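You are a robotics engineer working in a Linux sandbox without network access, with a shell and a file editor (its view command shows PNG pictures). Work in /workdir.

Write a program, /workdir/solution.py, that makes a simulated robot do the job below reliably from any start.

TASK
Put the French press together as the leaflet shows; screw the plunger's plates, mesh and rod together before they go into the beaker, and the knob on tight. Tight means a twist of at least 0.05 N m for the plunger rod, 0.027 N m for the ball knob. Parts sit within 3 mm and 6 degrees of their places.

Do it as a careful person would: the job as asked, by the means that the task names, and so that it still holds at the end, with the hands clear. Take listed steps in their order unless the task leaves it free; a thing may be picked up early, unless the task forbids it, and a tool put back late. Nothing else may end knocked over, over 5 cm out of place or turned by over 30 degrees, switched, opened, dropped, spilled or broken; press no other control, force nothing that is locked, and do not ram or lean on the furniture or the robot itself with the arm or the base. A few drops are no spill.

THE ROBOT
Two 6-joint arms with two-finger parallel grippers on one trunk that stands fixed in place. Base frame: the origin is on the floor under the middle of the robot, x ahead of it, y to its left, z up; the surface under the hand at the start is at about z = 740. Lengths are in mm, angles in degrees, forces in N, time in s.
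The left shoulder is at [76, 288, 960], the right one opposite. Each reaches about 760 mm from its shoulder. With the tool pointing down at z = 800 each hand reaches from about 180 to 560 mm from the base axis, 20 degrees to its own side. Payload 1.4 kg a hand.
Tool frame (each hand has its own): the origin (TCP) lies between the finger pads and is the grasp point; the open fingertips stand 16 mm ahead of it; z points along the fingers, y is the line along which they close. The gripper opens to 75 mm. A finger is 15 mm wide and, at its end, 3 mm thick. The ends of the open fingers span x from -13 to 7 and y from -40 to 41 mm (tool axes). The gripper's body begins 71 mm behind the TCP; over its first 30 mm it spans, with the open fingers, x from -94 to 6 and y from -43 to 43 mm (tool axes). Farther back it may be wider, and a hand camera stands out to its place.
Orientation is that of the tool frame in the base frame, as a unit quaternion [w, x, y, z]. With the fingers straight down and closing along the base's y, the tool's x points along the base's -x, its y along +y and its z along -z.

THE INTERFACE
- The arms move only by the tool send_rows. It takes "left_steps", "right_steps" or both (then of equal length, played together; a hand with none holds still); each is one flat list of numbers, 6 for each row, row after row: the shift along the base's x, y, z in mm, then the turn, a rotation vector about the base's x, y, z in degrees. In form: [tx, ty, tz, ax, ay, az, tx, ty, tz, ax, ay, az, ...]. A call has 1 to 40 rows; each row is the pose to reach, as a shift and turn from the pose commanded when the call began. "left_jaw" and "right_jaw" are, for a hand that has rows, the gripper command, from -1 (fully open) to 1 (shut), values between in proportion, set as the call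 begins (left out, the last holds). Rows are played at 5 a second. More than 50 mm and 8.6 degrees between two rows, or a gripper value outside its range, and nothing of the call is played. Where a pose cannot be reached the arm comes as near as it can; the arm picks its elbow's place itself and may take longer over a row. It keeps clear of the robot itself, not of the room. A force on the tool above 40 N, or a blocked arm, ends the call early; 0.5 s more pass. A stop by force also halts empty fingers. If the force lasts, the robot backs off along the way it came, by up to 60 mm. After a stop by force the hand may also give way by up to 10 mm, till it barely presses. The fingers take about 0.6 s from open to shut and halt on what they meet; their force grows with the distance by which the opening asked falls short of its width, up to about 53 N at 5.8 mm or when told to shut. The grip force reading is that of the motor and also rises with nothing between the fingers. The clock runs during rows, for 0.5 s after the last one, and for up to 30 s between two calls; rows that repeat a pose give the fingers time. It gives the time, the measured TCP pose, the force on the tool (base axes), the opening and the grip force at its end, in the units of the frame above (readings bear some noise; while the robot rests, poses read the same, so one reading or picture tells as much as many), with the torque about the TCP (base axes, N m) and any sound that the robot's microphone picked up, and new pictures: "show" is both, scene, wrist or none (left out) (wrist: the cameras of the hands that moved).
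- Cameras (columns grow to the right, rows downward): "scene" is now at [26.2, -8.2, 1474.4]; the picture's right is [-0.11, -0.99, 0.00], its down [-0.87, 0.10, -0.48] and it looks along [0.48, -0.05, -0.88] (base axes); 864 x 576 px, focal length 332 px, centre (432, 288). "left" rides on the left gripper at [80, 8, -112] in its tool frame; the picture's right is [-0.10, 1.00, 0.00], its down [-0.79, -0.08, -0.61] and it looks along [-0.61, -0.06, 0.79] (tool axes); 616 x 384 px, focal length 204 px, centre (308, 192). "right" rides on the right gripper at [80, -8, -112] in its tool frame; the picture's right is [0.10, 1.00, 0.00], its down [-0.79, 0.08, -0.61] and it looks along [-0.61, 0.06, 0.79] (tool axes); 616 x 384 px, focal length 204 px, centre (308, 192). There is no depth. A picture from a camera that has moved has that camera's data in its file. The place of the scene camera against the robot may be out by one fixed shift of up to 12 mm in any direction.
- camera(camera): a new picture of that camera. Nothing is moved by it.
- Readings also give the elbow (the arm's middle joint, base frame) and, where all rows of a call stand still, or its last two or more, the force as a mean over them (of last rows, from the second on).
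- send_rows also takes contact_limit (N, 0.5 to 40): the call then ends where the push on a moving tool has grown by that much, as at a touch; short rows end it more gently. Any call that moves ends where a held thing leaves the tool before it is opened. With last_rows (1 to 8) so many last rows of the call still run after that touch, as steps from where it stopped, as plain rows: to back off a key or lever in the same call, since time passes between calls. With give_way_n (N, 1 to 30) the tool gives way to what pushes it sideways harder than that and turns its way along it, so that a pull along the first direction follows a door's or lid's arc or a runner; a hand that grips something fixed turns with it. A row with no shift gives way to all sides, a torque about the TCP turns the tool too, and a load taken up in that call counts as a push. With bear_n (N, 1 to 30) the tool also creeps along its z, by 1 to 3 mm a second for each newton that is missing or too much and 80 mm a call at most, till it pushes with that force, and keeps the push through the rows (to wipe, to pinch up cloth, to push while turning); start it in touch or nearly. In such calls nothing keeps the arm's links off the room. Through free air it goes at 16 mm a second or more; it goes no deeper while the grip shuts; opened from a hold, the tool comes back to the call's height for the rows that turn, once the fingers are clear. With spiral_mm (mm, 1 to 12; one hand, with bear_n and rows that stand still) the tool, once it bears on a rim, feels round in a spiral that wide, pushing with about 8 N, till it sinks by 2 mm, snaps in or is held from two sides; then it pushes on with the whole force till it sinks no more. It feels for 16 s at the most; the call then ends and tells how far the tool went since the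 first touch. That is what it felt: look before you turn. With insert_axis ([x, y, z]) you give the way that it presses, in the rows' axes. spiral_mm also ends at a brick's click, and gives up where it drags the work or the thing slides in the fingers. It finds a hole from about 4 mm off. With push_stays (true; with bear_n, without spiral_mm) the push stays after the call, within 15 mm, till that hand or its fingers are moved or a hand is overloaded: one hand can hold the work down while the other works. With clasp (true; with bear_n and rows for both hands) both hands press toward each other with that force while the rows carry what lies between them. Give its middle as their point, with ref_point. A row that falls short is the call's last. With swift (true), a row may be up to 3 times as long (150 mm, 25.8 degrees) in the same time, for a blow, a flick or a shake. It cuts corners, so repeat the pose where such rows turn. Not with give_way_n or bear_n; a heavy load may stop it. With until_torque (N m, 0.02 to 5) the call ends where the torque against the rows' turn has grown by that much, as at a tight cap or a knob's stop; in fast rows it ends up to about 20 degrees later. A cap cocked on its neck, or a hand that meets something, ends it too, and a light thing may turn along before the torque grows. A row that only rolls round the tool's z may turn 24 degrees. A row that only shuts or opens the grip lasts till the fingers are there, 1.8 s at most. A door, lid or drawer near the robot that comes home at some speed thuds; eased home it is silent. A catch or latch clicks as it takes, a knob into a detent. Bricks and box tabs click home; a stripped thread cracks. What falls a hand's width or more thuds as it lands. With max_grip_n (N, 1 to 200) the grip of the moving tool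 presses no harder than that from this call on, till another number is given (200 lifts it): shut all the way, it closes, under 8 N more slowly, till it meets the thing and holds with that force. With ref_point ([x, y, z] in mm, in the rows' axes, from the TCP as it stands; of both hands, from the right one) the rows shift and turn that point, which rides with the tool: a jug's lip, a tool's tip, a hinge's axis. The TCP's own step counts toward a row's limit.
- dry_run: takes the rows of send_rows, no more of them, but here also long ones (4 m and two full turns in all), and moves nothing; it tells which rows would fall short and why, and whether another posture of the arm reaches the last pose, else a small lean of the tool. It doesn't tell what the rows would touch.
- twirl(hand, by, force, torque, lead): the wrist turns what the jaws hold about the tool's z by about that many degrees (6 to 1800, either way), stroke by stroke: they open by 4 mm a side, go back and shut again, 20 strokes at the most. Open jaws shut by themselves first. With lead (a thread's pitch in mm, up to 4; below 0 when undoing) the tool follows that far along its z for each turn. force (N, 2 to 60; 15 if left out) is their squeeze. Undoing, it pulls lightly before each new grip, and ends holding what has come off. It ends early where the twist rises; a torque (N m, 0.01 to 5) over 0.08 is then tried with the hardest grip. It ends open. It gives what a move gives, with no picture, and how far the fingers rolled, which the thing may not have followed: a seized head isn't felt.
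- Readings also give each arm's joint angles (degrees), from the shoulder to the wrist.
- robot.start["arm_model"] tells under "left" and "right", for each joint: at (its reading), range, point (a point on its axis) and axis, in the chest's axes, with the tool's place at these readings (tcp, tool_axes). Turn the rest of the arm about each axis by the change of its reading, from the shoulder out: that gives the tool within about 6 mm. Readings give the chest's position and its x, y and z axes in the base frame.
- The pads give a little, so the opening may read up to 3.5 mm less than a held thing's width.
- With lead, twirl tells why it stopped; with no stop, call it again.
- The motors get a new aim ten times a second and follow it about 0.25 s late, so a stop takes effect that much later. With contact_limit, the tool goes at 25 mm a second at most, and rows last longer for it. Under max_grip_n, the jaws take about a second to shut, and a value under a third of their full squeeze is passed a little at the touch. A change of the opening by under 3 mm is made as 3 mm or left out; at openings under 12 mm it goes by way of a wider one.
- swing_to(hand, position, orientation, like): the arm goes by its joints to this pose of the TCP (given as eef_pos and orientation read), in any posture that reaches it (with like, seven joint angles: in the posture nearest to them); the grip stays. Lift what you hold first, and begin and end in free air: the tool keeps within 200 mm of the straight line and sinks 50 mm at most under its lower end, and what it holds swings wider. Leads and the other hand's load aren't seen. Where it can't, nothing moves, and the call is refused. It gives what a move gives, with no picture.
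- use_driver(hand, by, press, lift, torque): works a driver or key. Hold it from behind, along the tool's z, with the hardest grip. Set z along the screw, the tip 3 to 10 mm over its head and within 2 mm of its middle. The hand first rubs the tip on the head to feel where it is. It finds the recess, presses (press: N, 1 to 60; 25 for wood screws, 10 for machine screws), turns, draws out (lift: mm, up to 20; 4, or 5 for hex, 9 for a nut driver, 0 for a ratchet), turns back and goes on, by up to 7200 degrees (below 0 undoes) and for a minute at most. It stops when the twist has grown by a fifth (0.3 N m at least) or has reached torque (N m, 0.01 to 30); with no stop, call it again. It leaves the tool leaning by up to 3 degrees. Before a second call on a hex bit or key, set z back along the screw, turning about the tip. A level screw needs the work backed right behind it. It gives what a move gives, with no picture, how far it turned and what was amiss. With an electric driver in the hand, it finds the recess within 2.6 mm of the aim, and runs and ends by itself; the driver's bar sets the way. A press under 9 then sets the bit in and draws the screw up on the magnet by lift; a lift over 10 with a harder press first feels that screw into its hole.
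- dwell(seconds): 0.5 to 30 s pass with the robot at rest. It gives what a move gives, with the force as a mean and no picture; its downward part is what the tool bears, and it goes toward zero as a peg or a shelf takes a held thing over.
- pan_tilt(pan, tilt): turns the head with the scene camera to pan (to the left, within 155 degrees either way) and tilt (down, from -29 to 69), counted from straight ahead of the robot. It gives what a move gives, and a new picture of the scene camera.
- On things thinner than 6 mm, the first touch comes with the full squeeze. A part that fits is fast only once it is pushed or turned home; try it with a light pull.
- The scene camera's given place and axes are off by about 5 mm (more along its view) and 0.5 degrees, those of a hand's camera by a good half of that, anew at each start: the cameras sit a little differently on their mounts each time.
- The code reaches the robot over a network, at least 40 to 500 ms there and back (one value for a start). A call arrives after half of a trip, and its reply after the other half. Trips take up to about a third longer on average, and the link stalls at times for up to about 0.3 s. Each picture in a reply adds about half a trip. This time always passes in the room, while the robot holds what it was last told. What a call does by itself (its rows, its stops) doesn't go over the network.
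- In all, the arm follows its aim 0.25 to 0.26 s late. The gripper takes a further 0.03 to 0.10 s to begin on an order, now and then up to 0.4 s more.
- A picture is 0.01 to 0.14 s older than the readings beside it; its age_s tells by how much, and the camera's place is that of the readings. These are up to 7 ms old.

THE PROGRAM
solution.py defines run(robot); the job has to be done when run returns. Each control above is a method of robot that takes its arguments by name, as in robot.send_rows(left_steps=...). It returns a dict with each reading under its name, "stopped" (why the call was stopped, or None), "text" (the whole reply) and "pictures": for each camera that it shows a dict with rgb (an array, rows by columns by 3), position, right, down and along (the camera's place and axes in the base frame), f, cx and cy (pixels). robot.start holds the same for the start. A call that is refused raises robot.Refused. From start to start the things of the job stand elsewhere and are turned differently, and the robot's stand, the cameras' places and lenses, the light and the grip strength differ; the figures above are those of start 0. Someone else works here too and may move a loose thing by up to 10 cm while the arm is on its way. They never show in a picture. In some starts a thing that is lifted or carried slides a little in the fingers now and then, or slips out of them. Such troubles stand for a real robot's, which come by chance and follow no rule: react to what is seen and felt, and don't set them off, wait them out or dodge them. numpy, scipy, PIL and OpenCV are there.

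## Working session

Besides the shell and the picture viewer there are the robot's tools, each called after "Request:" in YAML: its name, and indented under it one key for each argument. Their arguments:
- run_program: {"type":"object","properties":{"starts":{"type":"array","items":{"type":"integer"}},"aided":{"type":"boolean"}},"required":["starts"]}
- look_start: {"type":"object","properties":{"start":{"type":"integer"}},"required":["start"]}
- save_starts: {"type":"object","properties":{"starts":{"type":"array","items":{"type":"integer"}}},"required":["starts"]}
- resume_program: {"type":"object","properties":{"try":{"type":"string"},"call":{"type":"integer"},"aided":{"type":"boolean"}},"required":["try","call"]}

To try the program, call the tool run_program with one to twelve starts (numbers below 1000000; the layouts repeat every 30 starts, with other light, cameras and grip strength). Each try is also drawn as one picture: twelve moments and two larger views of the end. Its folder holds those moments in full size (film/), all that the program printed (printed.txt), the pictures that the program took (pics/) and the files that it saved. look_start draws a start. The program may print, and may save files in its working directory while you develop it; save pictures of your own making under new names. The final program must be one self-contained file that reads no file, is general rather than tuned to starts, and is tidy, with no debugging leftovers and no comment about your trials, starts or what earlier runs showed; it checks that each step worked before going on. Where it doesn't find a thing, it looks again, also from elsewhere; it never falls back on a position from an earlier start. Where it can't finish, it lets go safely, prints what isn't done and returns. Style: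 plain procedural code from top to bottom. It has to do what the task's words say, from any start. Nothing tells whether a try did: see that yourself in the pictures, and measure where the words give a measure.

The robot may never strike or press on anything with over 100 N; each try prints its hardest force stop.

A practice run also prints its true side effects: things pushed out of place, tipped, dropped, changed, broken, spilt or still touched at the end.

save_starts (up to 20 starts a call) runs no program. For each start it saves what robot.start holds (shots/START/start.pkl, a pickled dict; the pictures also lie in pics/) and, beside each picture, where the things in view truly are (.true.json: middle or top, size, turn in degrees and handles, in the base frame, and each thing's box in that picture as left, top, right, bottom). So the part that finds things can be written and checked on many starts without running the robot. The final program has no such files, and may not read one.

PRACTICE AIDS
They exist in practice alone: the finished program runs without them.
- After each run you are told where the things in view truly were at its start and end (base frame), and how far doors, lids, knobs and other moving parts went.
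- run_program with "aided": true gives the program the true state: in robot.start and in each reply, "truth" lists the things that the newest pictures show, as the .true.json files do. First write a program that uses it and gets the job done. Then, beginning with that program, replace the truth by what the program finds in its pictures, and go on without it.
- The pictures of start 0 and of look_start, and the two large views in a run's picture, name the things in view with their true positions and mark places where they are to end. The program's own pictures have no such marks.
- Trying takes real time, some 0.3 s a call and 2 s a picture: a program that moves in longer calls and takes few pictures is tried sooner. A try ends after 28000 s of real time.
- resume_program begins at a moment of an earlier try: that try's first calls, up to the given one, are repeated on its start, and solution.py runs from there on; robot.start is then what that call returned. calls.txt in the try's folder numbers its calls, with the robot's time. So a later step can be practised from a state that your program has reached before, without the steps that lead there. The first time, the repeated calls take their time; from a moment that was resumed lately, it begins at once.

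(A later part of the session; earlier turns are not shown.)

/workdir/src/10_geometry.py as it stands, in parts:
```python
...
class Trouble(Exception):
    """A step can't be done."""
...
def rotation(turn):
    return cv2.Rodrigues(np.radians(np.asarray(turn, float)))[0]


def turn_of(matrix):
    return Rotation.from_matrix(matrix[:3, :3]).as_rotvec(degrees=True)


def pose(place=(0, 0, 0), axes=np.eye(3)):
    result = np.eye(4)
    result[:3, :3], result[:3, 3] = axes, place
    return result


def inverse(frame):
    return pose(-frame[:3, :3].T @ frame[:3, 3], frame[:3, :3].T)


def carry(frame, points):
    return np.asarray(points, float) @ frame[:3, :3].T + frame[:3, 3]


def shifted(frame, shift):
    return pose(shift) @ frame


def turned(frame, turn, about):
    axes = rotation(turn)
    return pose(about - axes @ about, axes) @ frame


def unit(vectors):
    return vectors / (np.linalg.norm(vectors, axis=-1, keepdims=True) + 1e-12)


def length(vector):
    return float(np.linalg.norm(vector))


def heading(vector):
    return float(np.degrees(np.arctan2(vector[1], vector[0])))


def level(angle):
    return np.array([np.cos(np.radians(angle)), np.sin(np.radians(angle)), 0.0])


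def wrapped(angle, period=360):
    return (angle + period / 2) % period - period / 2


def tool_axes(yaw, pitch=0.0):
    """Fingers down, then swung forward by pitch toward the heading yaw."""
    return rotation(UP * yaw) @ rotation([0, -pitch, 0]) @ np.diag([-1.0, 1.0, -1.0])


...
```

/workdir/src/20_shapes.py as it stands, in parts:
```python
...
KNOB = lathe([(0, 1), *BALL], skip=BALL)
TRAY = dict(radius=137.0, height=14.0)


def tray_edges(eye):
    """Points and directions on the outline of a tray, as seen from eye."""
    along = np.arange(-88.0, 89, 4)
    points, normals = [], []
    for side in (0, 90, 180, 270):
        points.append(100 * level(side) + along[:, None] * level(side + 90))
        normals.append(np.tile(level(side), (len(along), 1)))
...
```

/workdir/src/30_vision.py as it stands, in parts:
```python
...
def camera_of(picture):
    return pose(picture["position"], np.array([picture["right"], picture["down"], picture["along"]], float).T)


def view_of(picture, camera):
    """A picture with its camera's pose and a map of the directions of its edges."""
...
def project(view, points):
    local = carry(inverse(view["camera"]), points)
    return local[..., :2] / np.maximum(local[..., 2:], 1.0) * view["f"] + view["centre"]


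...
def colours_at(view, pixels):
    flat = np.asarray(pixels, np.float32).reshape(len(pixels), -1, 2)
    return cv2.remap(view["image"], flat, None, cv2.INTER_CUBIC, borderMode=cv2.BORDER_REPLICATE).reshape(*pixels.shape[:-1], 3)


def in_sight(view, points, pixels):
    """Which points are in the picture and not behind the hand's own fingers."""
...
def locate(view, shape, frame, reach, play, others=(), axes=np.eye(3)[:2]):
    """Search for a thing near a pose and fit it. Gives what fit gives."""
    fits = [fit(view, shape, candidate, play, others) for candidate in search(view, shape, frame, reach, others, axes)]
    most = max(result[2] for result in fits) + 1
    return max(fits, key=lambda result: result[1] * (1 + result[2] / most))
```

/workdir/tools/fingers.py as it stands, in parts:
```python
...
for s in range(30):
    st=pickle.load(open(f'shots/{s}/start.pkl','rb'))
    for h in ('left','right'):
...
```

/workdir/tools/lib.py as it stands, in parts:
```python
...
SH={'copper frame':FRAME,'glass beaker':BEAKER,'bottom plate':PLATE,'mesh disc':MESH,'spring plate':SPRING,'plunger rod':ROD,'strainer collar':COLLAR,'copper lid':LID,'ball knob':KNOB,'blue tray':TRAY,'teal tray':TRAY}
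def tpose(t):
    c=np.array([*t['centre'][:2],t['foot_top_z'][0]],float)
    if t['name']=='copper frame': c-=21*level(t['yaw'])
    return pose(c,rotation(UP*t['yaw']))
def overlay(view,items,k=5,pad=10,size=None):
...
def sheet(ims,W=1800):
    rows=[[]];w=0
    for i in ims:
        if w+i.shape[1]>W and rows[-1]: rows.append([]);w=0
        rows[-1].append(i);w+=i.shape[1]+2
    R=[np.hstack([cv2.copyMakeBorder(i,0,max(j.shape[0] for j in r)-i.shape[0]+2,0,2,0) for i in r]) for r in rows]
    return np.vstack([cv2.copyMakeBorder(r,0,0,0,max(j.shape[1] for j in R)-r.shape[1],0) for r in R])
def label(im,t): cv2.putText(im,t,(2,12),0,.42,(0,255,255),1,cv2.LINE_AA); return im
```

View /workdir/view/a.png

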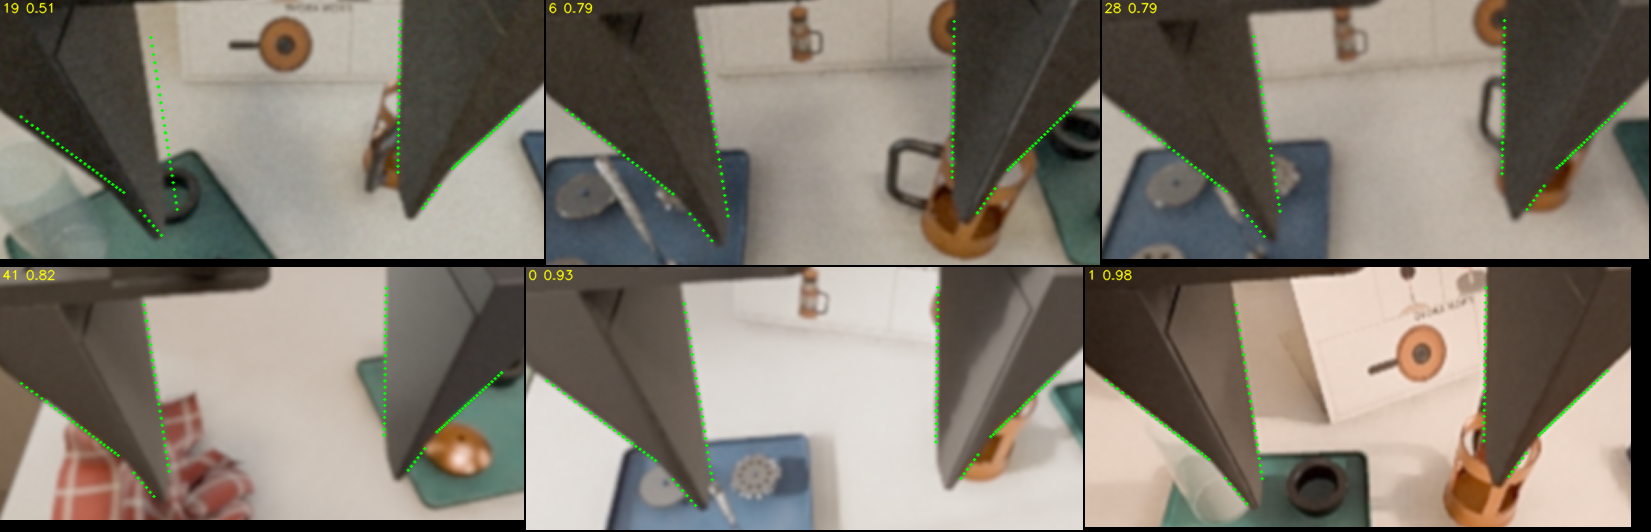

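```bash
cd /workdir && python3 - <<'E'
s=open('src/20_shapes.py').read()
s=s.replace('''TRAY = dict(radius=137.0, height=14.0)
''','''TRAY = dict(radius=137.0, height=14.0)

# The left hand's open fingers in its tool frame; the right hand is its mirror image.
FINGER_EDGES = np.array([[[-9.3, -37.5, 9.4], [-37.4, -37.5, -30.3]], [[-6.3, 37.5, 16.4], [-36.2, 37.5, -30.7]],
                         [[5.0, -42.2, 10.2], [5.0, -44.8, -3.8]], [[5.0, -45.9, -10.3], [5.0, -55.8, -33.9]],
                         [[5.0, 41.1, 13.1], [5.0, 44.3, -4.1]], [[5.0, 45.8, -11.4], [5.0, 58.6, -42.0]]])
FINGER_CORNERS = np.array([[5, 0, 18], [5, 4, 18], [-6, 0, 17], [-50, 0, -50], [5, 23, -45], [5, 26, -66], [5, 0, -66]], float)
PALM_CORNERS = np.array([[5, 62, -58], [5, -64, -58], [-8, 62, -110], [-8, -62, -110]], float)
''')
open('src/20_shapes.py','w').write(s)
E
cat > src/40_arm.py <<'E'

# ---------------------------------------------------------------- the arms: readings and true poses

JOINTS = [0, 1, 3, 4, 5, 6]
SAG = np.zeros(6)


def new_arm(robot, side):
    """All that is known about one arm."""
    start, model = robot.start, robot.start["arm_model"][side]
    arm = dict(robot=robot, side=side, sign=1 if side == "left" else -1, offsets=np.zeros(6), mount=np.eye(4),
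               chest=pose(start["chest position"], np.array(start["chest axes"], float).T),
               tool=pose(model["tcp"], Rotation.from_matrix(np.array(model["tool_axes"]).T).as_matrix()),
               points=np.array(model["point"], float)[JOINTS], axes=unit(np.array(model["axis"], float)[JOINTS]),
               at=np.array(model["at"], float)[JOINTS], limits=np.array(model["range"], float)[JOINTS])
    arm["shoulder"] = carry(arm["chest"], arm["points"][0])
    take_reading(arm, start)
    arm["aim"] = arm["joints"]
    arm["given_mount"] = inverse(chain(arm, arm["joints"])[0]) @ camera_of(start["pictures"][side])
    return arm


def chain(arm, joints):
    """The tool's pose at these joint angles, and a point on each joint's axis with its direction."""
    frame, points, axes = arm["chest"], [], []
    for point, axis, angle in zip(arm["points"], arm["axes"], joints - arm["at"]):
        points.append(carry(frame, point))
        axes.append(frame[:3, :3] @ axis)
        frame = frame @ turned(np.eye(4), axis * angle, point)
    return frame @ arm["tool"], np.array(points), np.array(axes)


def true_chain(arm, joints):
    """The same with the joints' offsets and their sag under the arm's weight."""
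    tool, points, axes = chain(arm, joints)
    masses = [(1, 1.3, points[1:3].mean(0)), (2, 0.9, points[2:4].mean(0)), (3, 0.45, points[3:5].mean(0)),
              (4, 0.35, points[5]), (5, 0.8, carry(tool, [-35, 0, -95]))]
    torques = sum((np.arange(6) <= last) * np.sum(np.cross(place - points, -0.00981 * mass * UP) * axes, 1)
                  for last, mass, place in masses)
    return chain(arm, joints + arm["offsets"] + SAG * torques)


def solve(arm, goal, joints, model=true_chain):
    """Joint readings near the given ones that bring the tool to goal, and by how much they miss it."""
    for _ in range(25):
        tool, points, axes = model(arm, joints)
        miss = np.r_[goal[:3, 3] - tool[:3, 3], 5 * turn_of(goal @ inverse(tool))]
        if length(miss) < 0.02:
            break
        slopes = np.c_[np.radians(np.cross(axes, tool[:3, 3] - points)), 5 * axes].T
        step = np.linalg.solve(slopes.T @ slopes + 0.01 * np.eye(6), slopes.T @ miss)
        joints = np.clip(joints + step * min(1, 25 / np.abs(step).max()), *arm["limits"].T)
    return joints, length(miss)


def take_reading(arm, reply):
    side = arm["side"]
    w, x, y, z = reply[side + "_orientation"]
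    read = pose(reply[side + "_eef_pos"], Rotation.from_quat([x, y, z, w]).as_matrix())
    arm["joints"] = solve(arm, read, np.array(reply[side + "_joint angles"], float)[JOINTS], chain)[0]
    arm["opening"] = reply[side + "_opening"]
    arm["force"] = np.array(reply[side + "_contact_force"], float)


def tool_pose(arm):
    return true_chain(arm, arm["joints"])[0]


def hand_view(arm, picture):
    """A hand camera's picture, with the true pose of the camera and the places of the fingers in it."""
    joints = solve(arm, camera_of(picture) @ inverse(arm["given_mount"]), arm["joints"], chain)[0]
    tool = true_chain(arm, joints)[0]
    view = view_of(picture, tool @ arm["mount"] @ arm["given_mount"])
    view.update(tool=tool, joints=joints, opening=arm["opening"])

    def covered(corners):
        mask = np.zeros(view["open"].shape, np.uint8)
        cv2.fillConvexPoly(mask, cv2.convexHull(project(view, carry(tool, corners)).round().astype(np.int32)), 1)
        return cv2.dilate(mask, np.ones((5, 5), np.uint8)) > 0

    view["open"] = ~covered(PALM_CORNERS)
    view["fingers"] = {side: covered((FINGER_CORNERS + [0, arm["opening"] / 2, 0]) * [1, side, 1]) for side in (-1, 1)}
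    return view


def fit_mount(arm, picture):
    """How the camera truly sits on the hand, from the open fingers in its picture; and how well they match."""
    ends = (FINGER_EDGES + np.sign(FINGER_EDGES) * [0, (arm["opening"] - 75) / 2, 0]) * [1, arm["sign"], 1]
    lines = [np.linspace(a, b, int(length(b - a) / 2)) for a, b in ends]
    shape = dict(points=np.vstack(lines), directions=unit(np.vstack([np.gradient(line, axis=0) for line in lines])), height=0)
    view = view_of(picture, arm["given_mount"])
    across, along = view["camera"][:3, :2].T, view["camera"][:3, 2]
    play = [4, 4, 4, 0.2, 0.2, 0.2]
    fits = [locate(view, shape, pose(along * depth), 8, play, axes=across) for depth in (-8, -4, 0, 4, 8)]
    frame, match, _ = fit(view, shape, max(fits, key=lambda result: result[1])[0], play, expected=np.eye(4))
    return inverse(frame), match

E
cat > tools/sag.py <<'E'
exec(open('/workdir/tools/lib.py').read())
from types import SimpleNamespace as NS
A={}
for run in ['006_start26','007_start26','006_start25','006_start23']:
    D=pickle.load(open(f'runs/{run}/log.pkl','rb'))
    for h in ('left','right'):
        key=(run[-2:],h)
        if key not in A:
            arm=new_arm(NS(start=D['start']),h); arm['obs']=[]; A[key]=arm
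            ms=[fit_mount(arm,e['pics'][h]) for e in [e for e in D['log'] if e['pics'] and e['h']==h][:14:3]]
            print(key,[(m[:3,3].round(1).tolist(),round(s,2)) for m,s in ms]); arm['mount']=max(ms,key=lambda m:m[1])[0]
        arm=A[key]; tray=tpose(D['T']['blue tray' if h=='left' else 'teal tray']); arm['tray']=tray
        es=[e for e in D['log'] if e['pics'] and e['h']==h]; prev=None
        if 'corr' not in arm: arm['corr']=np.eye(4)
        for i,e in enumerate(es):
            take_reading(arm,e['r']); v=hand_view(arm,e['pics'][h])
            g=v['tool']@arm['corr']@inverse(v['tool'])@tray if 0 else tray
            f=locate(v,TRAY,g,24,[20,20,20,6,6,6])[0]
            f,sc,n=fit(v,TRAY,f,[30,30,30,8,8,8],windows=(12,8,5,3,2,1.5))
            if sc>.7 and n>95:
                cmd=solve(arm,pose(*e['cmd']),v['joints'],chain)[0]
                arm['obs'].append(dict(q=v['joints'],rel=inverse(v['camera'])@f,lag=cmd-v['joints'],n=n))
            if len(arm['obs']) in (1,3,6):
                def r(x):
                    arm['offsets']=x; out=[]
                    for o in arm['obs']:
                        f=true_chain(arm,o['q'])[0]@arm['mount']@arm['given_mount']@o['rel']; out+=[(f[:3,3]-tray[:3,3])/2,turn_of(f@inverse(tray))/.4]
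                    return np.concatenate(out+[x/4])
                arm['offsets']=least_squares(r,arm['offsets'],loss='soft_l1').x
        print('  ',len(arm['obs']),arm['offsets'])
for a in A.values(): a['robot']=None
pickle.dump(A,open('/tmp/A.pkl','wb'))
E
time python3 tools/sag.py; cat > tools/sag2.py <<'E'
exec(open('/workdir/tools/lib.py').read())
A=pickle.load(open('/tmp/A.pkl','rb'))
def res(arm,x,raw=False):
    SAG[:]=np.r_[0,x[9:13],0]; out=[]
    for o in arm['obs']:
        arm['offsets']=x[:6]+x[13:19]*np.clip(o['lag']/.15,-1,1)
        cam=true_chain(arm,o['q'])[0]@arm['mount']@arm['given_mount']; f=cam@o['rel']
        f=f@pose([x[6],x[7],0],rotation(UP*x[8]))
        d=arm['tray']@inverse(f)
        tcp=true_chain(arm,o['q'])[0][:3,3]
        out.append(np.r_[carry(d,tcp)-tcp,turn_of(d)])
    out=np.array(out)
    return out if raw else np.r_[(out/[1,1,1,.2,.2,.2]).ravel(),x[:6]/5,x[6:9]/[.4,.4,.3],x[9:13]/[.3,.3,1,2],x[13:]/.3]
for key,arm in A.items():
    for m in ([1]*9+[0]*10,[1]*13+[0]*6,[1]*19):
        m=np.array(m)
        x=least_squares(lambda x:np.r_[res(arm,x*m),x*(1-m)],np.r_[arm['offsets'],np.zeros(13)],loss='soft_l1',max_nfev=8).x
        r=res(arm,x,True); print(key,x[:6].round(1),x[9:13],x[13:],(1.48*np.median(abs(r),0)).round(2))
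E
time python3 tools/sag2.py
```

```text
('26', 'left') [([-3.2, 1.0, 3.0], 0.96), ([-3.2, 1.0, 3.0], 0.99), ([-3.2, 1.0, 3.1], 0.99), ([-3.2, 1.0, 3.1], 0.98), ([-3.2, 1.0, 3.2], 0.98)]
   17 [ 0.28 -0.59  0.41  0.03  1.09  1.05]
('26', 'right') [([-0.7, -1.6, -0.2], 0.95), ([-0.8, -1.5, 0.0], 0.94), ([-0.8, -1.5, -0.2], 0.96), ([-0.7, -1.5, -0.3], 0.95), ([-0.8, -1.5, -0.2], 0.97)]
   17 [-0.45  0.61 -1.15  1.52 -0.76 -1.69]
   23 [ 0.28 -0.59  0.41  0.03  1.09  1.05]
   25 [-0.45  0.61 -1.15  1.52 -0.76 -1.69]
('25', 'left') [([0.2, -1.2, -1.8], 0.99), ([0.2, -1.2, -1.9], 0.99), ([0.2, -1.2, -1.9], 0.95), ([0.2, -1.2, -1.8], 0.98), ([0.1, -1.2, -1.8], 0.97)]
   16 [ 1.86 -5.48  5.43 -5.78  1.39  0.8 ]
('25', 'right') [([1.7, 1.3, -4.2], 0.93), ([1.7, 1.3, -4.0], 0.95), ([1.7, 1.3, -4.2], 1.0), ([1.7, 1.3, -4.1], 0.94), ([1.7, 1.3, -4.4], 0.93)]
   17 [ 0.27  2.15 -3.08  3.54  1.84 -0.77]
('23', 'left') [([-5.1, 1.6, 4.4], 0.96), ([-5.0, 1.6, 4.2], 0.99), ([-5.1, 1.6, 4.2], 0.98), ([-5.2, 1.6, 4.5], 0.96), ([-5.2, 1.6, 4.4], 0.9)]
   17 [ 0.8  -3.97  4.01 -3.71  1.07  2.29]
('23', 'right') [([-0.0, -1.9, -0.1], 0.98), ([-0.1, -1.8, 0.4], 0.96), ([-0.0, -1.9, -0.0], 0.99), ([-0.1, -1.9, 0.2], 1.0), ([-0.1, -1.9, -0.1], 0.95)]
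   17 [-1.07 -0.2  -0.34  0.72 -1.98 -2.45]
('26', 'left') [ 0.4 -0.8  0.8 -0.1  1.2  0.9] [0. 0. 0. 0.] [0. 0. 0. 0. 0. 0.] [1.64 1.04 0.99 0.14 0.29 0.17]
('26', 'left') [ 0.4 -1.2  1.2 -0.2  1.2  1. ] [ 0.04 -0.08  0.39  0.82] [0. 0. 0. 0. 0. 0.] [1.59 0.97 1.03 0.15 0.15 0.16]
('26', 'left') [ 0.4 -1.2  1.2 -0.2  1.2  1. ] [ 0.04 -0.08  0.39  0.76] [-0.09 -0.    0.02  0.02 -0.07 -0.01] [1.56 0.76 0.99 0.16 0.17 0.13]
('26', 'right') [-0.3  0.  -0.3  1.2 -0.6 -1.7] [0. 0. 0. 0.] [0. 0. 0. 0. 0. 0.] [2.14 1.21 0.95 0.22 0.23 0.18]
('26', 'right') [-0.3 -0.1  0.3  1.1 -0.6 -1.7] [ 0.02 -0.14  0.33  1.04] [0. 0. 0. 0. 0. 0.] [2.05 1.16 0.7  0.2  0.2  0.2 ]
('26', 'right') [-0.3 -0.1  0.3  1.2 -0.6 -1.7] [ 0.03 -0.15  0.16  0.01] [-0.06 -0.05  0.01  0.05  0.01 -0.05] [1.88 1.29 0.76 0.21 0.15 0.15]
('25', 'left') [ 1.  -2.2  1.4 -5.2  1.4 -0.4] [0. 0. 0. 0.] [0. 0. 0. 0. 0. 0.] [1.51 0.78 1.53 0.11 0.12 0.18]
('25', 'left') [ 2.  -3.9  1.6 -5.7  1.4  0.2] [-0.22  0.73  0.01 -0.06] [0. 0. 0. 0. 0. 0.] [2.18 2.93 2.79 0.2  0.21 0.18]
('25', 'left') [ 1.9 -3.9  1.6 -5.6  1.4  0.2] [-0.02  0.41  0.01 -0.  ] [-0.03  0.02  0.01  0.   -0.    0.02] [11.9   3.44  1.68  0.14  0.29  0.81]
('25', 'right') [ 0.3  1.3 -1.9  3.1  1.9 -0.7] [0. 0. 0. 0.] [0. 0. 0. 0. 0. 0.] [2.59 2.12 1.3  0.28 0.21 0.24]
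('25', 'right') [ 0.3  1.  -1.2  3.   1.9 -0.7] [ 0.03 -0.13  0.68 -1.39] [0. 0. 0. 0. 0. 0.] [2.02 2.08 1.41 0.23 0.28 0.25]
('25', 'right') [ 0.3  1.3 -0.9  3.   1.9 -0.8] [ 0.02 -0.26  0.68 -0.97] [-0.16 -0.18 -0.09 -0.05 -0.04 -0.08] [2.02 1.62 1.7  0.24 0.2  0.1 ]
('23', 'left') [ 0.7 -3.1  2.6 -3.4  1.2  1.8] [0. 0. 0. 0.] [0. 0. 0. 0. 0. 0.] [2.31 1.26 1.56 0.14 0.27 0.17]
('23', 'left') [ 0.9 -5.5  4.8 -3.5  1.2  1.7] [ 0.25 -0.32  0.97  0.83] [0. 0. 0. 0. 0. 0.] [1.16 1.56 0.83 0.21 0.16 0.19]
('23', 'left') [ 1.  -5.6  4.8 -3.6  1.2  2. ] [ 0.17 -0.14  0.28  0.01] [-0.03 -0.01 -0.04 -0.07 -0.06 -0.05] [1.64 1.57 1.33 0.25 0.17 0.14]
('23', 'right') [-1.  -0.7  0.3  0.4 -1.8 -2.4] [0. 0. 0. 0.] [0. 0. 0. 0. 0. 0.] [3.04 1.59 0.97 0.33 0.22 0.11]
('23', 'right') [-1.  -1.8  1.9  0.3 -1.8 -2.4] [ 0.13 -0.3   0.72  0.96] [0. 0. 0. 0. 0. 0.] [1.95 1.62 1.07 0.36 0.14 0.11]
('23', 'right') [-1.  -1.8  2.   0.3 -1.9 -2.4] [ 0.13 -0.3   0.59  0.69] [-0.05 -0.01  0.07  0.04  0.01 -0.04] [1.78 1.3  0.48 0.34 0.16 0.09]
real	0m16.812s
user	0m16.654s
sys	0m0.260s

real	0m41.540s
user	0m41.608s
sys	0m0.084s
```

```bash
cd /workdir && sed -i 's/^SAG = np.zeros(6)/SAG = np.array([0, 0.06, -0.16, 0.5, 0.7, 0])  # degrees for each N m of weight on a joint/' src/40_arm.py
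python3 - <<'E'
exec(open('/workdir/tools/lib.py').read())
ims=[]
for s in (2,6,8,11,15,16,18,20,24,28,29,10,12,22,5):
    p=pickle.load(open(f'shots/{s}/start.pkl','rb'))['pictures']['scene']; v=view_of(p,camera_of(p))
    y,x=np.meshgrid(np.arange(500,-700,-2.),np.arange(850,150,-2.))
    im=np.clip(colours_at(v,project(v,np.stack([x,y,0*x+740],-1))),0,255).astype(np.uint8)[...,::-1].copy()
    for X in (200,300,400): cv2.line(im,(0,(850-X)//2),(15,(850-X)//2),(0,0,255)); cv2.putText(im,str(X),(16,(850-X)//2+4),0,.35,(0,0,255))
    cv2.circle(im,(400,395),215,(0,255,255)); cv2.circle(im,(100,395),215,(255,255,0))
    ims.append(label(im,str(s)))
cv2.imwrite('view/a.png',cv2.resize(sheet(ims,1810),None,fx=.75,fy=.75,interpolation=cv2.INTER_AREA))
E
```

```text
(no output)
```

View /workdir/view/a.png

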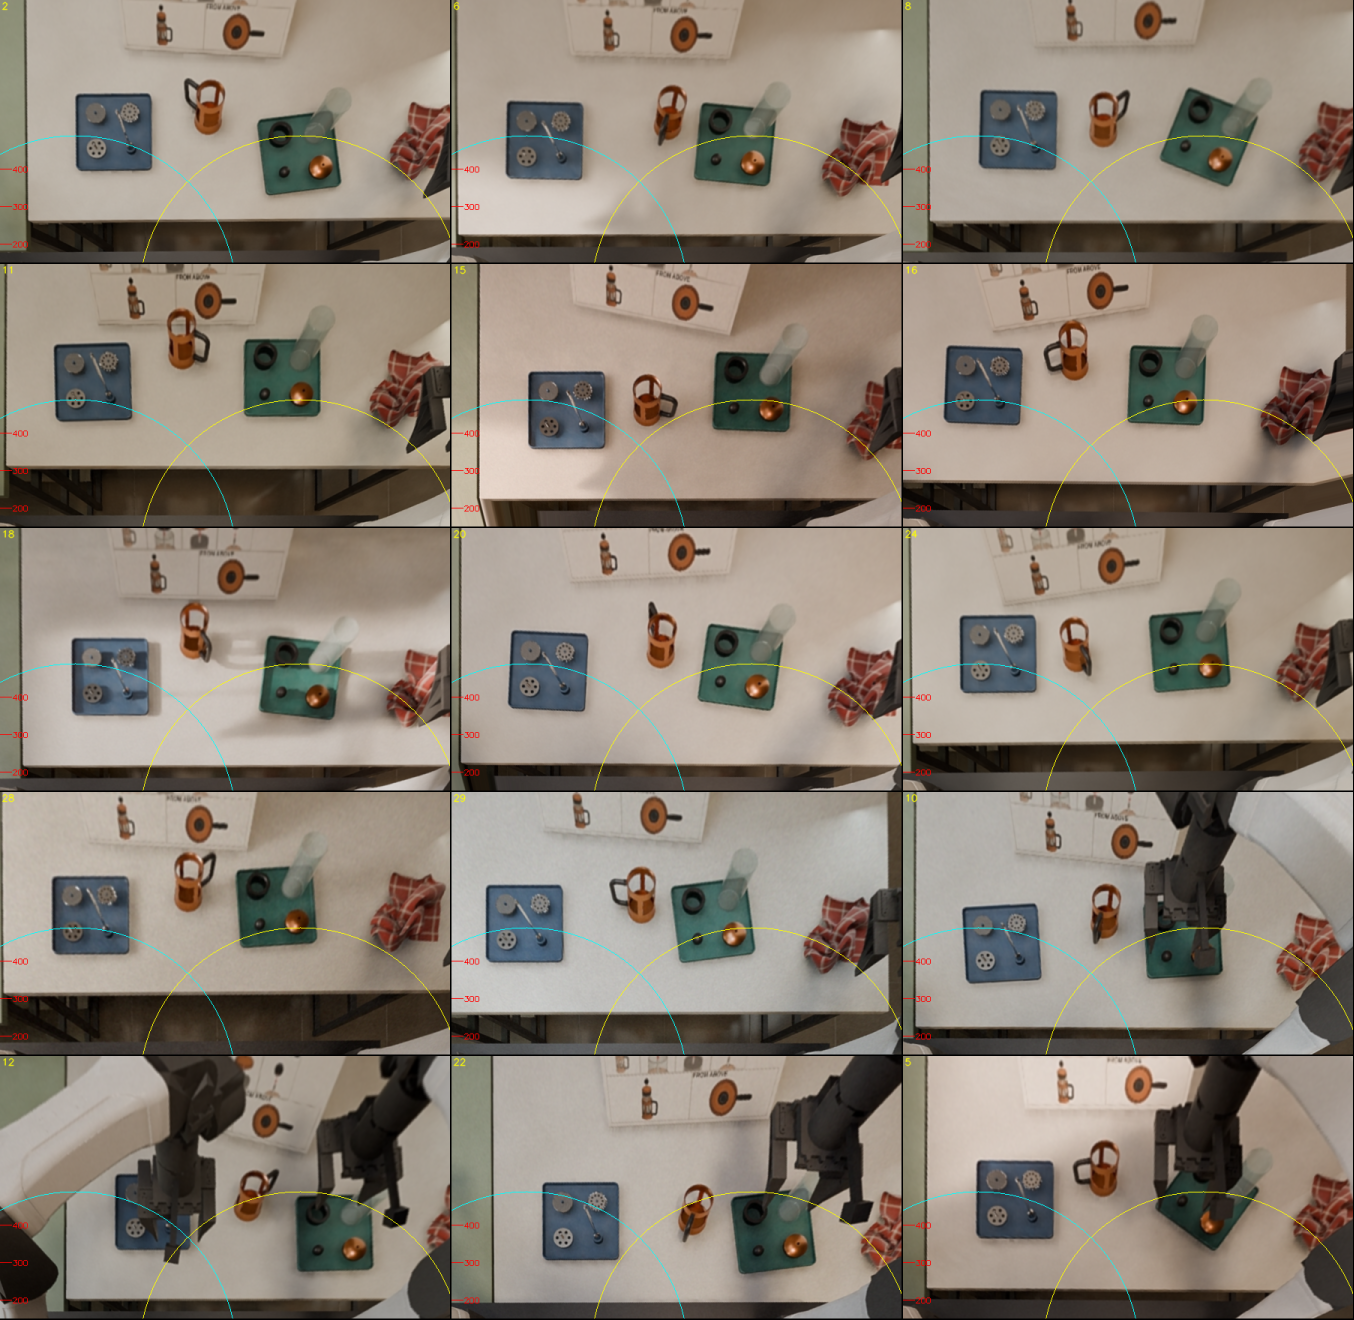

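```bash
cd /workdir && cat > src/50_motion.py <<'E'

# ---------------------------------------------------------------- moving

def send(arm, path, opening=None, look=False, **options):
    """Send the arm through these joint readings. Gives the reply, with a view if asked for."""
    side, reply = arm["side"], None
    if opening is not None:
        options[side + "_jaw"] = float(np.clip(1 - opening / 37.5, -1, 1))
    for first in range(0, len(path), 40):
        part, start = path[first:first + 40], chain(arm, arm["aim"])[0]
        goals = [chain(arm, joints)[0] for joints in part]
        rows = [np.r_[goal[:3, 3] - start[:3, 3], turn_of(goal @ inverse(start))] for goal in goals]
        last = first + 40 >= len(path)
        reply = arm["robot"].send_rows(**{side + "_steps": np.round(rows, 3).ravel().tolist()}, **options,
                                       show="wrist" if look and last else "none")
        take_reading(arm, reply)
        arm["aim"] = part[-1]
        if reply["stopped"] or "out of reach" in reply["text"] or "bear_n" in options:
            arm["aim"] = arm["joints"]
        if reply["stopped"]:
            break
    if look:
        picture = reply.get("pictures", {}).get(side)
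        reply["view"] = hand_view(arm, picture) if picture else look_now(arm)
    return reply


def look_now(arm):
    return hand_view(arm, arm["robot"].camera(camera=arm["side"])["pictures"][arm["side"]])


def aim_pose(arm):
    return true_chain(arm, arm["aim"])[0]


def path_to(arm, goals, step=36.0):
    """Joint readings along straight lines through these tool poses."""
    path, joints, start = [], arm["aim"], aim_pose(arm)
    for goal in goals:
        shift, turn = goal[:3, 3] - start[:3, 3], turn_of(goal @ inverse(start))
        count = int(np.ceil(max(length(shift) / step, length(turn) / 7, 1)))
        for share in np.arange(1, count + 1) / count:
            joints = solve(arm, shifted(turned(start, turn * share, start[:3, 3]), shift * share), joints)[0]
            path.append(joints)
        start = goal
    return path


def move(arm, *goals, step=36.0, rest=1, **options):
    path = path_to(arm, goals, step)
    return send(arm, path + path[-1:] * rest, **options)


def bearing(arm, place):
    """The heading from the shoulder to a place."""
    return heading(np.asarray(place) - arm["shoulder"])


def reaches(arm, goal, spare=8.0):
    """Whether the tool can take this pose, and one a little higher and farther out."""
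    toward = bearing(arm, goal[:3, 3])
    joints = np.array([-arm["sign"] * toward, 25, 80, 60, 90, 0])
    joints, miss = solve(arm, shifted(goal, spare * (level(toward) + UP)), joints)
    return miss < 0.1 and np.all(np.abs(joints[:, None] - arm["limits"]) > 2)


def least_pitch(arm, places, least=0.0, yaw=None):
    """The smallest forward pitch at which the hand reaches all these places."""
    for pitch in np.arange(least, 56, 3.0):
        if all(reaches(arm, pose(place, tool_axes(bearing(arm, place) if yaw is None else yaw, pitch))) for place in places):
            return pitch
    return None


def facing(arm, place, pitch=None, twist=0.0):
    """The tool's pose at a place, facing away from the shoulder."""
    yaw = bearing(arm, place) + twist
    if pitch is None:
        pitch = least_pitch(arm, [place], yaw=yaw)
    if pitch is None:
        raise Trouble(f"the {arm['side']} hand doesn't reach {np.round(place)}")
    return pose(place, tool_axes(yaw, pitch))


def park(arm):
    """Bring the hand up and out to its own side."""
    now = aim_pose(arm)
    above = [now[0, 3], now[1, 3], max(now[2, 3], 975)]
    rise = [] if above[2] == now[2, 3] else [facing(arm, above)]
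    move(arm, *rise, facing(arm, [270, 470 * arm["sign"], 985], 8), opening=75)

E
cat > src/60_survey.py <<'E'

# ---------------------------------------------------------------- the first look round

def table_map(view, height=TABLE + 8):
    """The picture laid out on the table in cells of 2 mm, with the table's own colour as 1."""
    x, y = np.meshgrid(np.arange(120.0, 800, 2), np.arange(-660.0, 560, 2), indexing="ij")
    places = np.stack([x, y, np.full_like(x, height)], -1)
    pixels = project(view, places)
    seen = in_sight(view, places, pixels)
    colours = colours_at(view, pixels)
    brightness = colours.sum(2) * seen
    white = np.median(colours[brightness > np.percentile(brightness[seen], 60)], axis=0)
    return places, colours / white, seen


def find_tray(view, blue):
    """The pose of the blue or the teal tray in a picture, or None."""
    places, colours, seen = table_map(view)
    red, green, azure = np.moveaxis(colours, -1, 0)
    own = azure if blue else green
    mask = seen & ((own - red) / (own + red + 0.05) > 0.13) & ((azure > 1.1 * green) == blue)
    mask = cv2.morphologyEx(mask.astype(np.uint8), cv2.MORPH_OPEN, np.ones((3, 3), np.uint8))
    count, labels = cv2.connectedComponents(cv2.dilate(mask, np.ones((7, 7), np.uint8)))
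    best, best_match = None, 0.55
    for label in range(1, count):
        cells = places[(labels == label) & (mask > 0)][:, :2].astype(np.float32)
        middle, size, angle = cv2.minAreaRect(cells)
        if 140 < min(size) and max(size) < 280:
            play = [30, 30, 30, 8, 8, 8] if "tool" in view else [30, 30, 8, 1, 1, 8]
            frame, match, points = fit(view, TRAY, pose([*middle, TABLE], rotation(UP * angle)), play, windows=(12, 12, 8, 5, 3, 2, 1.5))
            if match > best_match and points > 95:
                best, best_match = frame, match
    return best


def calibrate(arm, tray, blue):
    """Find the camera's seat and the joints' offsets from pictures of a tray. Gives the tray's pose and the views."""
    sightings, views, best_mount = [], [], 0.0
    for back, twist, height in [(110, 0, 960), (110, 35, 960), (110, -35, 960), (150, 0, 990), (70, 20, 990), (70, -20, 990)]:
        place = tray[:3, 3] - back * level(bearing(arm, tray[:3, 3]) + twist) + UP * (height - TABLE)
        reply = move(arm, facing(arm, place, twist=twist), rest=2, look=True, opening=75)
        picture = reply["pictures"][arm["side"]]
        mount, match = fit_mount(arm, picture)
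        if match > best_mount:
            arm["mount"], best_mount = mount, match
        view = hand_view(arm, picture)
        seen = find_tray(view, blue)
        if seen is not None:
            sightings.append((view["joints"], inverse(view["camera"]) @ seen))
            views.append(view)
            tray = fit_offsets(arm, sightings, tray)
        if len(sightings) >= 3 and best_mount > 0.8:
            for view in views:
                view["tool"] = true_chain(arm, view["joints"])[0]
                view["camera"] = view["tool"] @ arm["mount"] @ arm["given_mount"]
            return tray, views
    raise Trouble(f"the {arm['side']} hand's camera doesn't see its tray or its fingers well enough")


def fit_offsets(arm, sightings, tray):
    """Set the joint offsets so that the tray lies flat and in one place in all sightings. Gives that place."""
    def misses(values):
        arm["offsets"], result = values[:6], []
        for joints, seen in sightings:
            tool = true_chain(arm, joints)[0]
            seen = tool @ arm["mount"] @ arm["given_mount"] @ seen
            result += [(seen[:3, 3] - [*values[6:8], TABLE]) / 2, seen[:2, 2] / 0.005,
                       [wrapped(heading(seen[:2, 0]) - values[8], 90) / 0.3], (tool - chain(arm, joints)[0])[:3, 3] / 8]
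        return np.concatenate(result + [values[:6] / 4])

    values = least_squares(misses, np.r_[arm["offsets"], tray[:2, 3], heading(tray[:2, 0])], max_nfev=15).x
    arm["offsets"] = values[:6]
    return pose([*values[6:8], TABLE], rotation(UP * values[8]))


def scene_view(robot, pan=0, tilt=55):
    picture = robot.pan_tilt(pan=pan, tilt=tilt)["pictures"]["scene"]
    return view_of(picture, camera_of(picture))

E
cat > tools/hooks.py <<'E'

# ================= DEV HOOKS =================
import pickle as _pk, time as _time, traceback as _tb
np.set_printoptions(precision=2,suppress=True,linewidth=220)
_LOG=open('log.txt','w'); _D=dict(T={},views=[],calls=0,t=0,last={})
def log(*a): print(f"[{_D['calls']} {_D['t']:.0f}]",*[np.round(x,2) if isinstance(x,(float,np.floating)) else x for x in a],file=_LOG,flush=True)
class _Wrap:
    def __init__(s,r): s._r=r; s.start=r.start; s.Refused=r.Refused; s._t(r.start)
    def _t(s,r):
        for t in r.get('truth') or []: _D['T'][t['name']]=t
        if 't' in r: _D['t']=r['t']; _D['last']=r
    def __getattr__(s,n):
        def f(**k):
            r=getattr(s._r,n)(**k); _D['calls']+=1; s._t(r)
            ex=[l for l in r['text'].split('\n') if not l.startswith(('t:','left_','right_','chest','head pan','taken'))and 'joints allow' not in l]
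            if ex or r.get('stopped'): log('   >>',n,r.get('stopped'),ex)
            return r
        return f
def truth(n):
    t=_D['T'].get(n)
    return t and (t['centre'],t.get('tilt'),t.get('foot_top_z'),t.get('yaw'))
_hand_view=hand_view
def hand_view(arm,picture):
    v=_hand_view(arm,picture); v['id']=len(_D['views'])
    _D['views'].append(dict(picture=picture,side=arm['side'],camera=v['camera'],tool=v['tool'],opening=v['opening'],joints=v['joints'],call=_D['calls'],T=dict(_D['T']),fits=[],open=np.packbits(v['open']),fingers={k:np.packbits(m) for k,m in v['fingers'].items()}))
    return v
_run=run
def run(robot):
    try: _run(_Wrap(robot))
    except Exception: log(_tb.format_exc()); print(_tb.format_exc()[-600:])
    finally:
        _D.pop('last'); _pk.dump(_D,open('dev.pkl','wb'))
E
cat > tools/build.py <<'E'
import glob,sys
s=''.join(open(f).read() for f in sorted(glob.glob('/workdir/src/*.py')))
for f in sys.argv[1:]: s+='\n'+open(f).read()
open('/workdir/solution.py','w').write(s.rstrip('\n')+'\n')
compile(s,'solution.py','exec')
E
cat >> tools/lib.py <<'E'
def load(run):
    D=pickle.load(open(glob.glob(f'/workdir/runs/{run}*/dev.pkl')[0] if not run.startswith('/') else run,'rb')); return D
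def getview(D,i):
    e=D['views'][i]; v=view_of(e['picture'],e['camera']); un=lambda m:np.unpackbits(m).reshape(384,616)>0
    v.update(tool=e['tool'],joints=e['joints'],opening=e['opening'],open=un(e['open']),fingers={k:un(m) for k,m in e['fingers'].items()},T=e['T'])
    return v
E
mkdir -p exp; cat > exp/e1.py <<'E'
LAG=np.array([0.2,0.45,0.55])
def run(robot):
    left,right=new_arm(robot,'left'),new_arm(robot,'right')
    park(left); park(right)
    v=scene_view(robot); _D['scene']=dict(picture=robot.camera(camera='scene')['pictures']['scene'],T=dict(_D['T']))
    _D['surv']={}
    for arm,blue in ((right,False),(left,True)):
        tray=find_tray(v,blue); log('scene tray',tray[:3,3],heading(tray[:2,0]),truth('blue tray' if blue else 'teal tray'))
        tray,views=calibrate(arm,tray,blue); log('cal',tray[:3,3],heading(tray[:2,0]),arm['offsets'],arm['mount'][:3,3],len(views))
        _D['surv'][arm['side']]=[(w['id'],w['camera'],w['tool']) for w in views]
        if not blue: park(arm)
    arm=left; rng=np.random.default_rng(0)
    base=facing(arm,tray[:3,3]+[-45,45,100],5); move(arm,shifted(base,[0,0,60]),base)
    for mode in 'ABC':
        res=[]
        for k in range(6):
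            target=base[:3,3]+np.r_[rng.uniform(-3,3,2),0]; es=[]
            for it in range(4):
                tool,pts,axes=true_chain(arm,arm['joints']); err=target-tool[:3,3]
                dq=np.linalg.solve(np.radians(np.cross(axes,tool[:3,3]-pts))[:3].T,err)
                aim=arm['aim'].copy()
                if mode=='A': aim[:3]+=dq; send(arm,[aim,aim])
                if mode=='B':
                    lag=(aim-arm['joints'])[:3]*np.sign(dq)
                    aim[:3]=np.where(abs(dq)>.04,arm['joints'][:3]+dq+np.sign(dq)*np.maximum(LAG,lag),aim[:3]); send(arm,[aim,aim])
                if mode=='C':
                    d=np.array([1,-1,-1,0,0,0])
                    if it==0: aim[:3]=arm['joints'][:3]-d[:3]*LAG
                    aim[:3]+=dq; send(arm,[aim+d*[.9,1.6,1.8,0,0,0]]*2+[aim+d*.3,aim,aim])
                e=tool_pose(arm)[:3,3]-target; es.append(length(e[:2]))
            res.append(es)
        log(mode,np.array(res).round(1).tolist())
    move(arm,shifted(base,[0,0,100])); park(arm)
E
python3 tools/build.py exp/e1.py tools/hooks.py
```

```text
(no output)
```

Request:
run_program:
  starts: [11,25,5]
  aided: true

```text
start 11: the program ran to its end; ended at 133 s after 86 calls; force stops 0; side effects: none; picture: runs/008_start11/film.png
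truly, at the start (base frame, mm): copper frame middle [606.0, -9.0, 789.0], turned -118.0 degrees; glass beaker middle [598.0, -303.0, 806.0], turned -90.0 degrees; bottom plate middle [492.0, 289.0, 759.0], turned -88.0 degrees; mesh disc middle [582.0, 291.0, 757.0], turned -88.0 degrees; spring plate middle [585.0, 201.0, 759.0], turned -88.0 degrees; strainer collar middle [598.0, -207.0, 756.0], turned -90.0 degrees; copper lid middle [502.0, -303.0, 757.0], turned -90.0 degrees; plunger rod middle [495.0, 199.0, 821.0], turned -88.0 degrees; ball knob middle [502.0, -207.0, 757.0], turned -90.0 degrees; red napkin middle [511.0, -576.0, 756.0], its own corners [[476.0, -549.0, 741.0], [523.0, -497.0, 752.0], [609.0, -544.0, 766.0], [449.0, -671.0, 741.0]], 32% lying open; teal tray middle [550.0, -255.0, 747.0], turned -90.0 degrees; blue tray middle [538.0, 245.0, 752.0], turned -88.0 degrees
truly, at the end (base frame, mm): copper frame middle [606.0, -9.0, 789.0], turned -118.0 degrees; glass beaker middle [598.0, -303.0, 806.0], turned -90.0 degrees; bottom plate middle [492.0, 289.0, 759.0], turned -88.0 degrees; mesh disc middle [582.0, 291.0, 757.0], turned -88.0 degrees; spring plate middle [585.0, 201.0, 759.0], turned -88.0 degrees; strainer collar middle [598.0, -207.0, 756.0], turned -90.0 degrees; copper lid middle [502.0, -303.0, 757.0], turned -90.0 degrees; plunger rod middle [495.0, 199.0, 821.0], turned -88.0 degrees; ball knob middle [502.0, -207.0, 757.0], turned -90.0 degrees; red napkin middle [511.0, -576.0, 756.0], its own corners [[476.0, -549.0, 741.0], [523.0, -497.0, 752.0], [609.0, -544.0, 766.0], [449.0, -671.0, 741.0]], 32% lying open; teal tray middle [550.0, -255.0, 747.0], turned -90.0 degrees; blue tray middle [538.0, 245.0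, 752.0], turned -88.0 degrees

start 25: the program ran to its end; ended at 145 s after 86 calls; force stops 0; side effects: none; picture: runs/008_start25/film.png
truly, at the start (base frame, mm): copper frame middle [427.0, -74.0, 789.0], turned 151.0 degrees; glass beaker middle [463.0, -334.0, 806.0], turned -90.0 degrees; bottom plate middle [355.0, 240.0, 759.0], turned -90.0 degrees; mesh disc middle [445.0, 240.0, 757.0], turned -90.0 degrees; spring plate middle [445.0, 150.0, 759.0], turned -90.0 degrees; strainer collar middle [463.0, -238.0, 756.0], turned -90.0 degrees; copper lid middle [367.0, -334.0, 757.0], turned -90.0 degrees; plunger rod middle [355.0, 150.0, 821.0], turned -90.0 degrees; ball knob middle [367.0, -238.0, 757.0], turned -90.0 degrees; teal tray middle [415.0, -286.0, 747.0], turned -90.0 degrees; blue tray middle [400.0, 195.0, 752.0], turned -90.0 degrees; leaflet middle [646.0, -67.0, 873.0], turned -92.0 degrees
truly, at the end (base frame, mm): copper frame middle [427.0, -74.0, 789.0], turned 151.0 degrees; glass beaker middle [463.0, -334.0, 806.0], turned -90.0 degrees; bottom plate middle [355.0, 240.0, 759.0], turned -90.0 degrees; mesh disc middle [445.0, 240.0, 757.0], turned -90.0 degrees; spring plate middle [445.0, 150.0, 759.0], turned -90.0 degrees; strainer collar middle [463.0, -238.0, 756.0], turned -90.0 degrees; copper lid middle [367.0, -334.0, 757.0], turned -90.0 degrees; plunger rod middle [355.0, 150.0, 821.0], turned -90.0 degrees; ball knob middle [367.0, -238.0, 757.0], turned -90.0 degrees; red napkin middle [361.0, -626.0, 756.0], its own corners [[326.0, -599.0, 741.0], [373.0, -547.0, 752.0], [459.0, -594.0, 766.0], [299.0, -721.0, 741.0]], 32% lying open; teal tray middle [415.0, -286.0, 747.0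], turned -90.0 degrees; blue tray middle [400.0, 195.0, 752.0], turned -90.0 degrees

start 5: the program ran to its end; ended at 143 s after 86 calls; force stops 0; side effects: none; picture: runs/008_start5/film.png
truly, at the start (base frame, mm): copper frame middle [497.0, -15.0, 789.0], turned 102.0 degrees; glass beaker middle [469.0, -375.0, 806.0], turned -126.0 degrees; bottom plate middle [405.0, 240.0, 759.0], turned -90.0 degrees; mesh disc middle [495.0, 240.0, 757.0], turned -90.0 degrees; spring plate middle [495.0, 150.0, 759.0], turned -90.0 degrees; strainer collar middle [525.0, -297.0, 756.0], turned -126.0 degrees; copper lid middle [391.0, -319.0, 757.0], turned -126.0 degrees; plunger rod middle [405.0, 150.0, 821.0], turned -90.0 degrees; ball knob middle [447.0, -241.0, 757.0], turned -126.0 degrees; teal tray middle [458.0, -308.0, 747.0], turned -126.0 degrees; blue tray middle [450.0, 195.0, 752.0], turned -90.0 degrees
truly, at the end (base frame, mm): copper frame middle [497.0, -15.0, 789.0], turned 102.0 degrees; glass beaker middle [469.0, -375.0, 806.0], turned -126.0 degrees; bottom plate middle [405.0, 240.0, 759.0], turned -90.0 degrees; mesh disc middle [495.0, 240.0, 757.0], turned -90.0 degrees; spring plate middle [495.0, 150.0, 759.0], turned -90.0 degrees; strainer collar middle [525.0, -297.0, 756.0], turned -126.0 degrees; copper lid middle [391.0, -319.0, 757.0], turned -126.0 degrees; plunger rod middle [405.0, 150.0, 821.0], turned -90.0 degrees; ball knob middle [447.0, -241.0, 757.0], turned -126.0 degrees; red napkin middle [411.0, -626.0, 756.0], its own corners [[376.0, -599.0, 741.0], [423.0, -547.0, 752.0], [509.0, -595.0, 766.0], [349.0, -722.0, 741.0]], 32% lying open; teal tray middle [458.0, -308.0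, 747.0], turned -126.0 degrees; blue tray middle [450.0, 195.0, 752.0], turned -90.0 degrees
```

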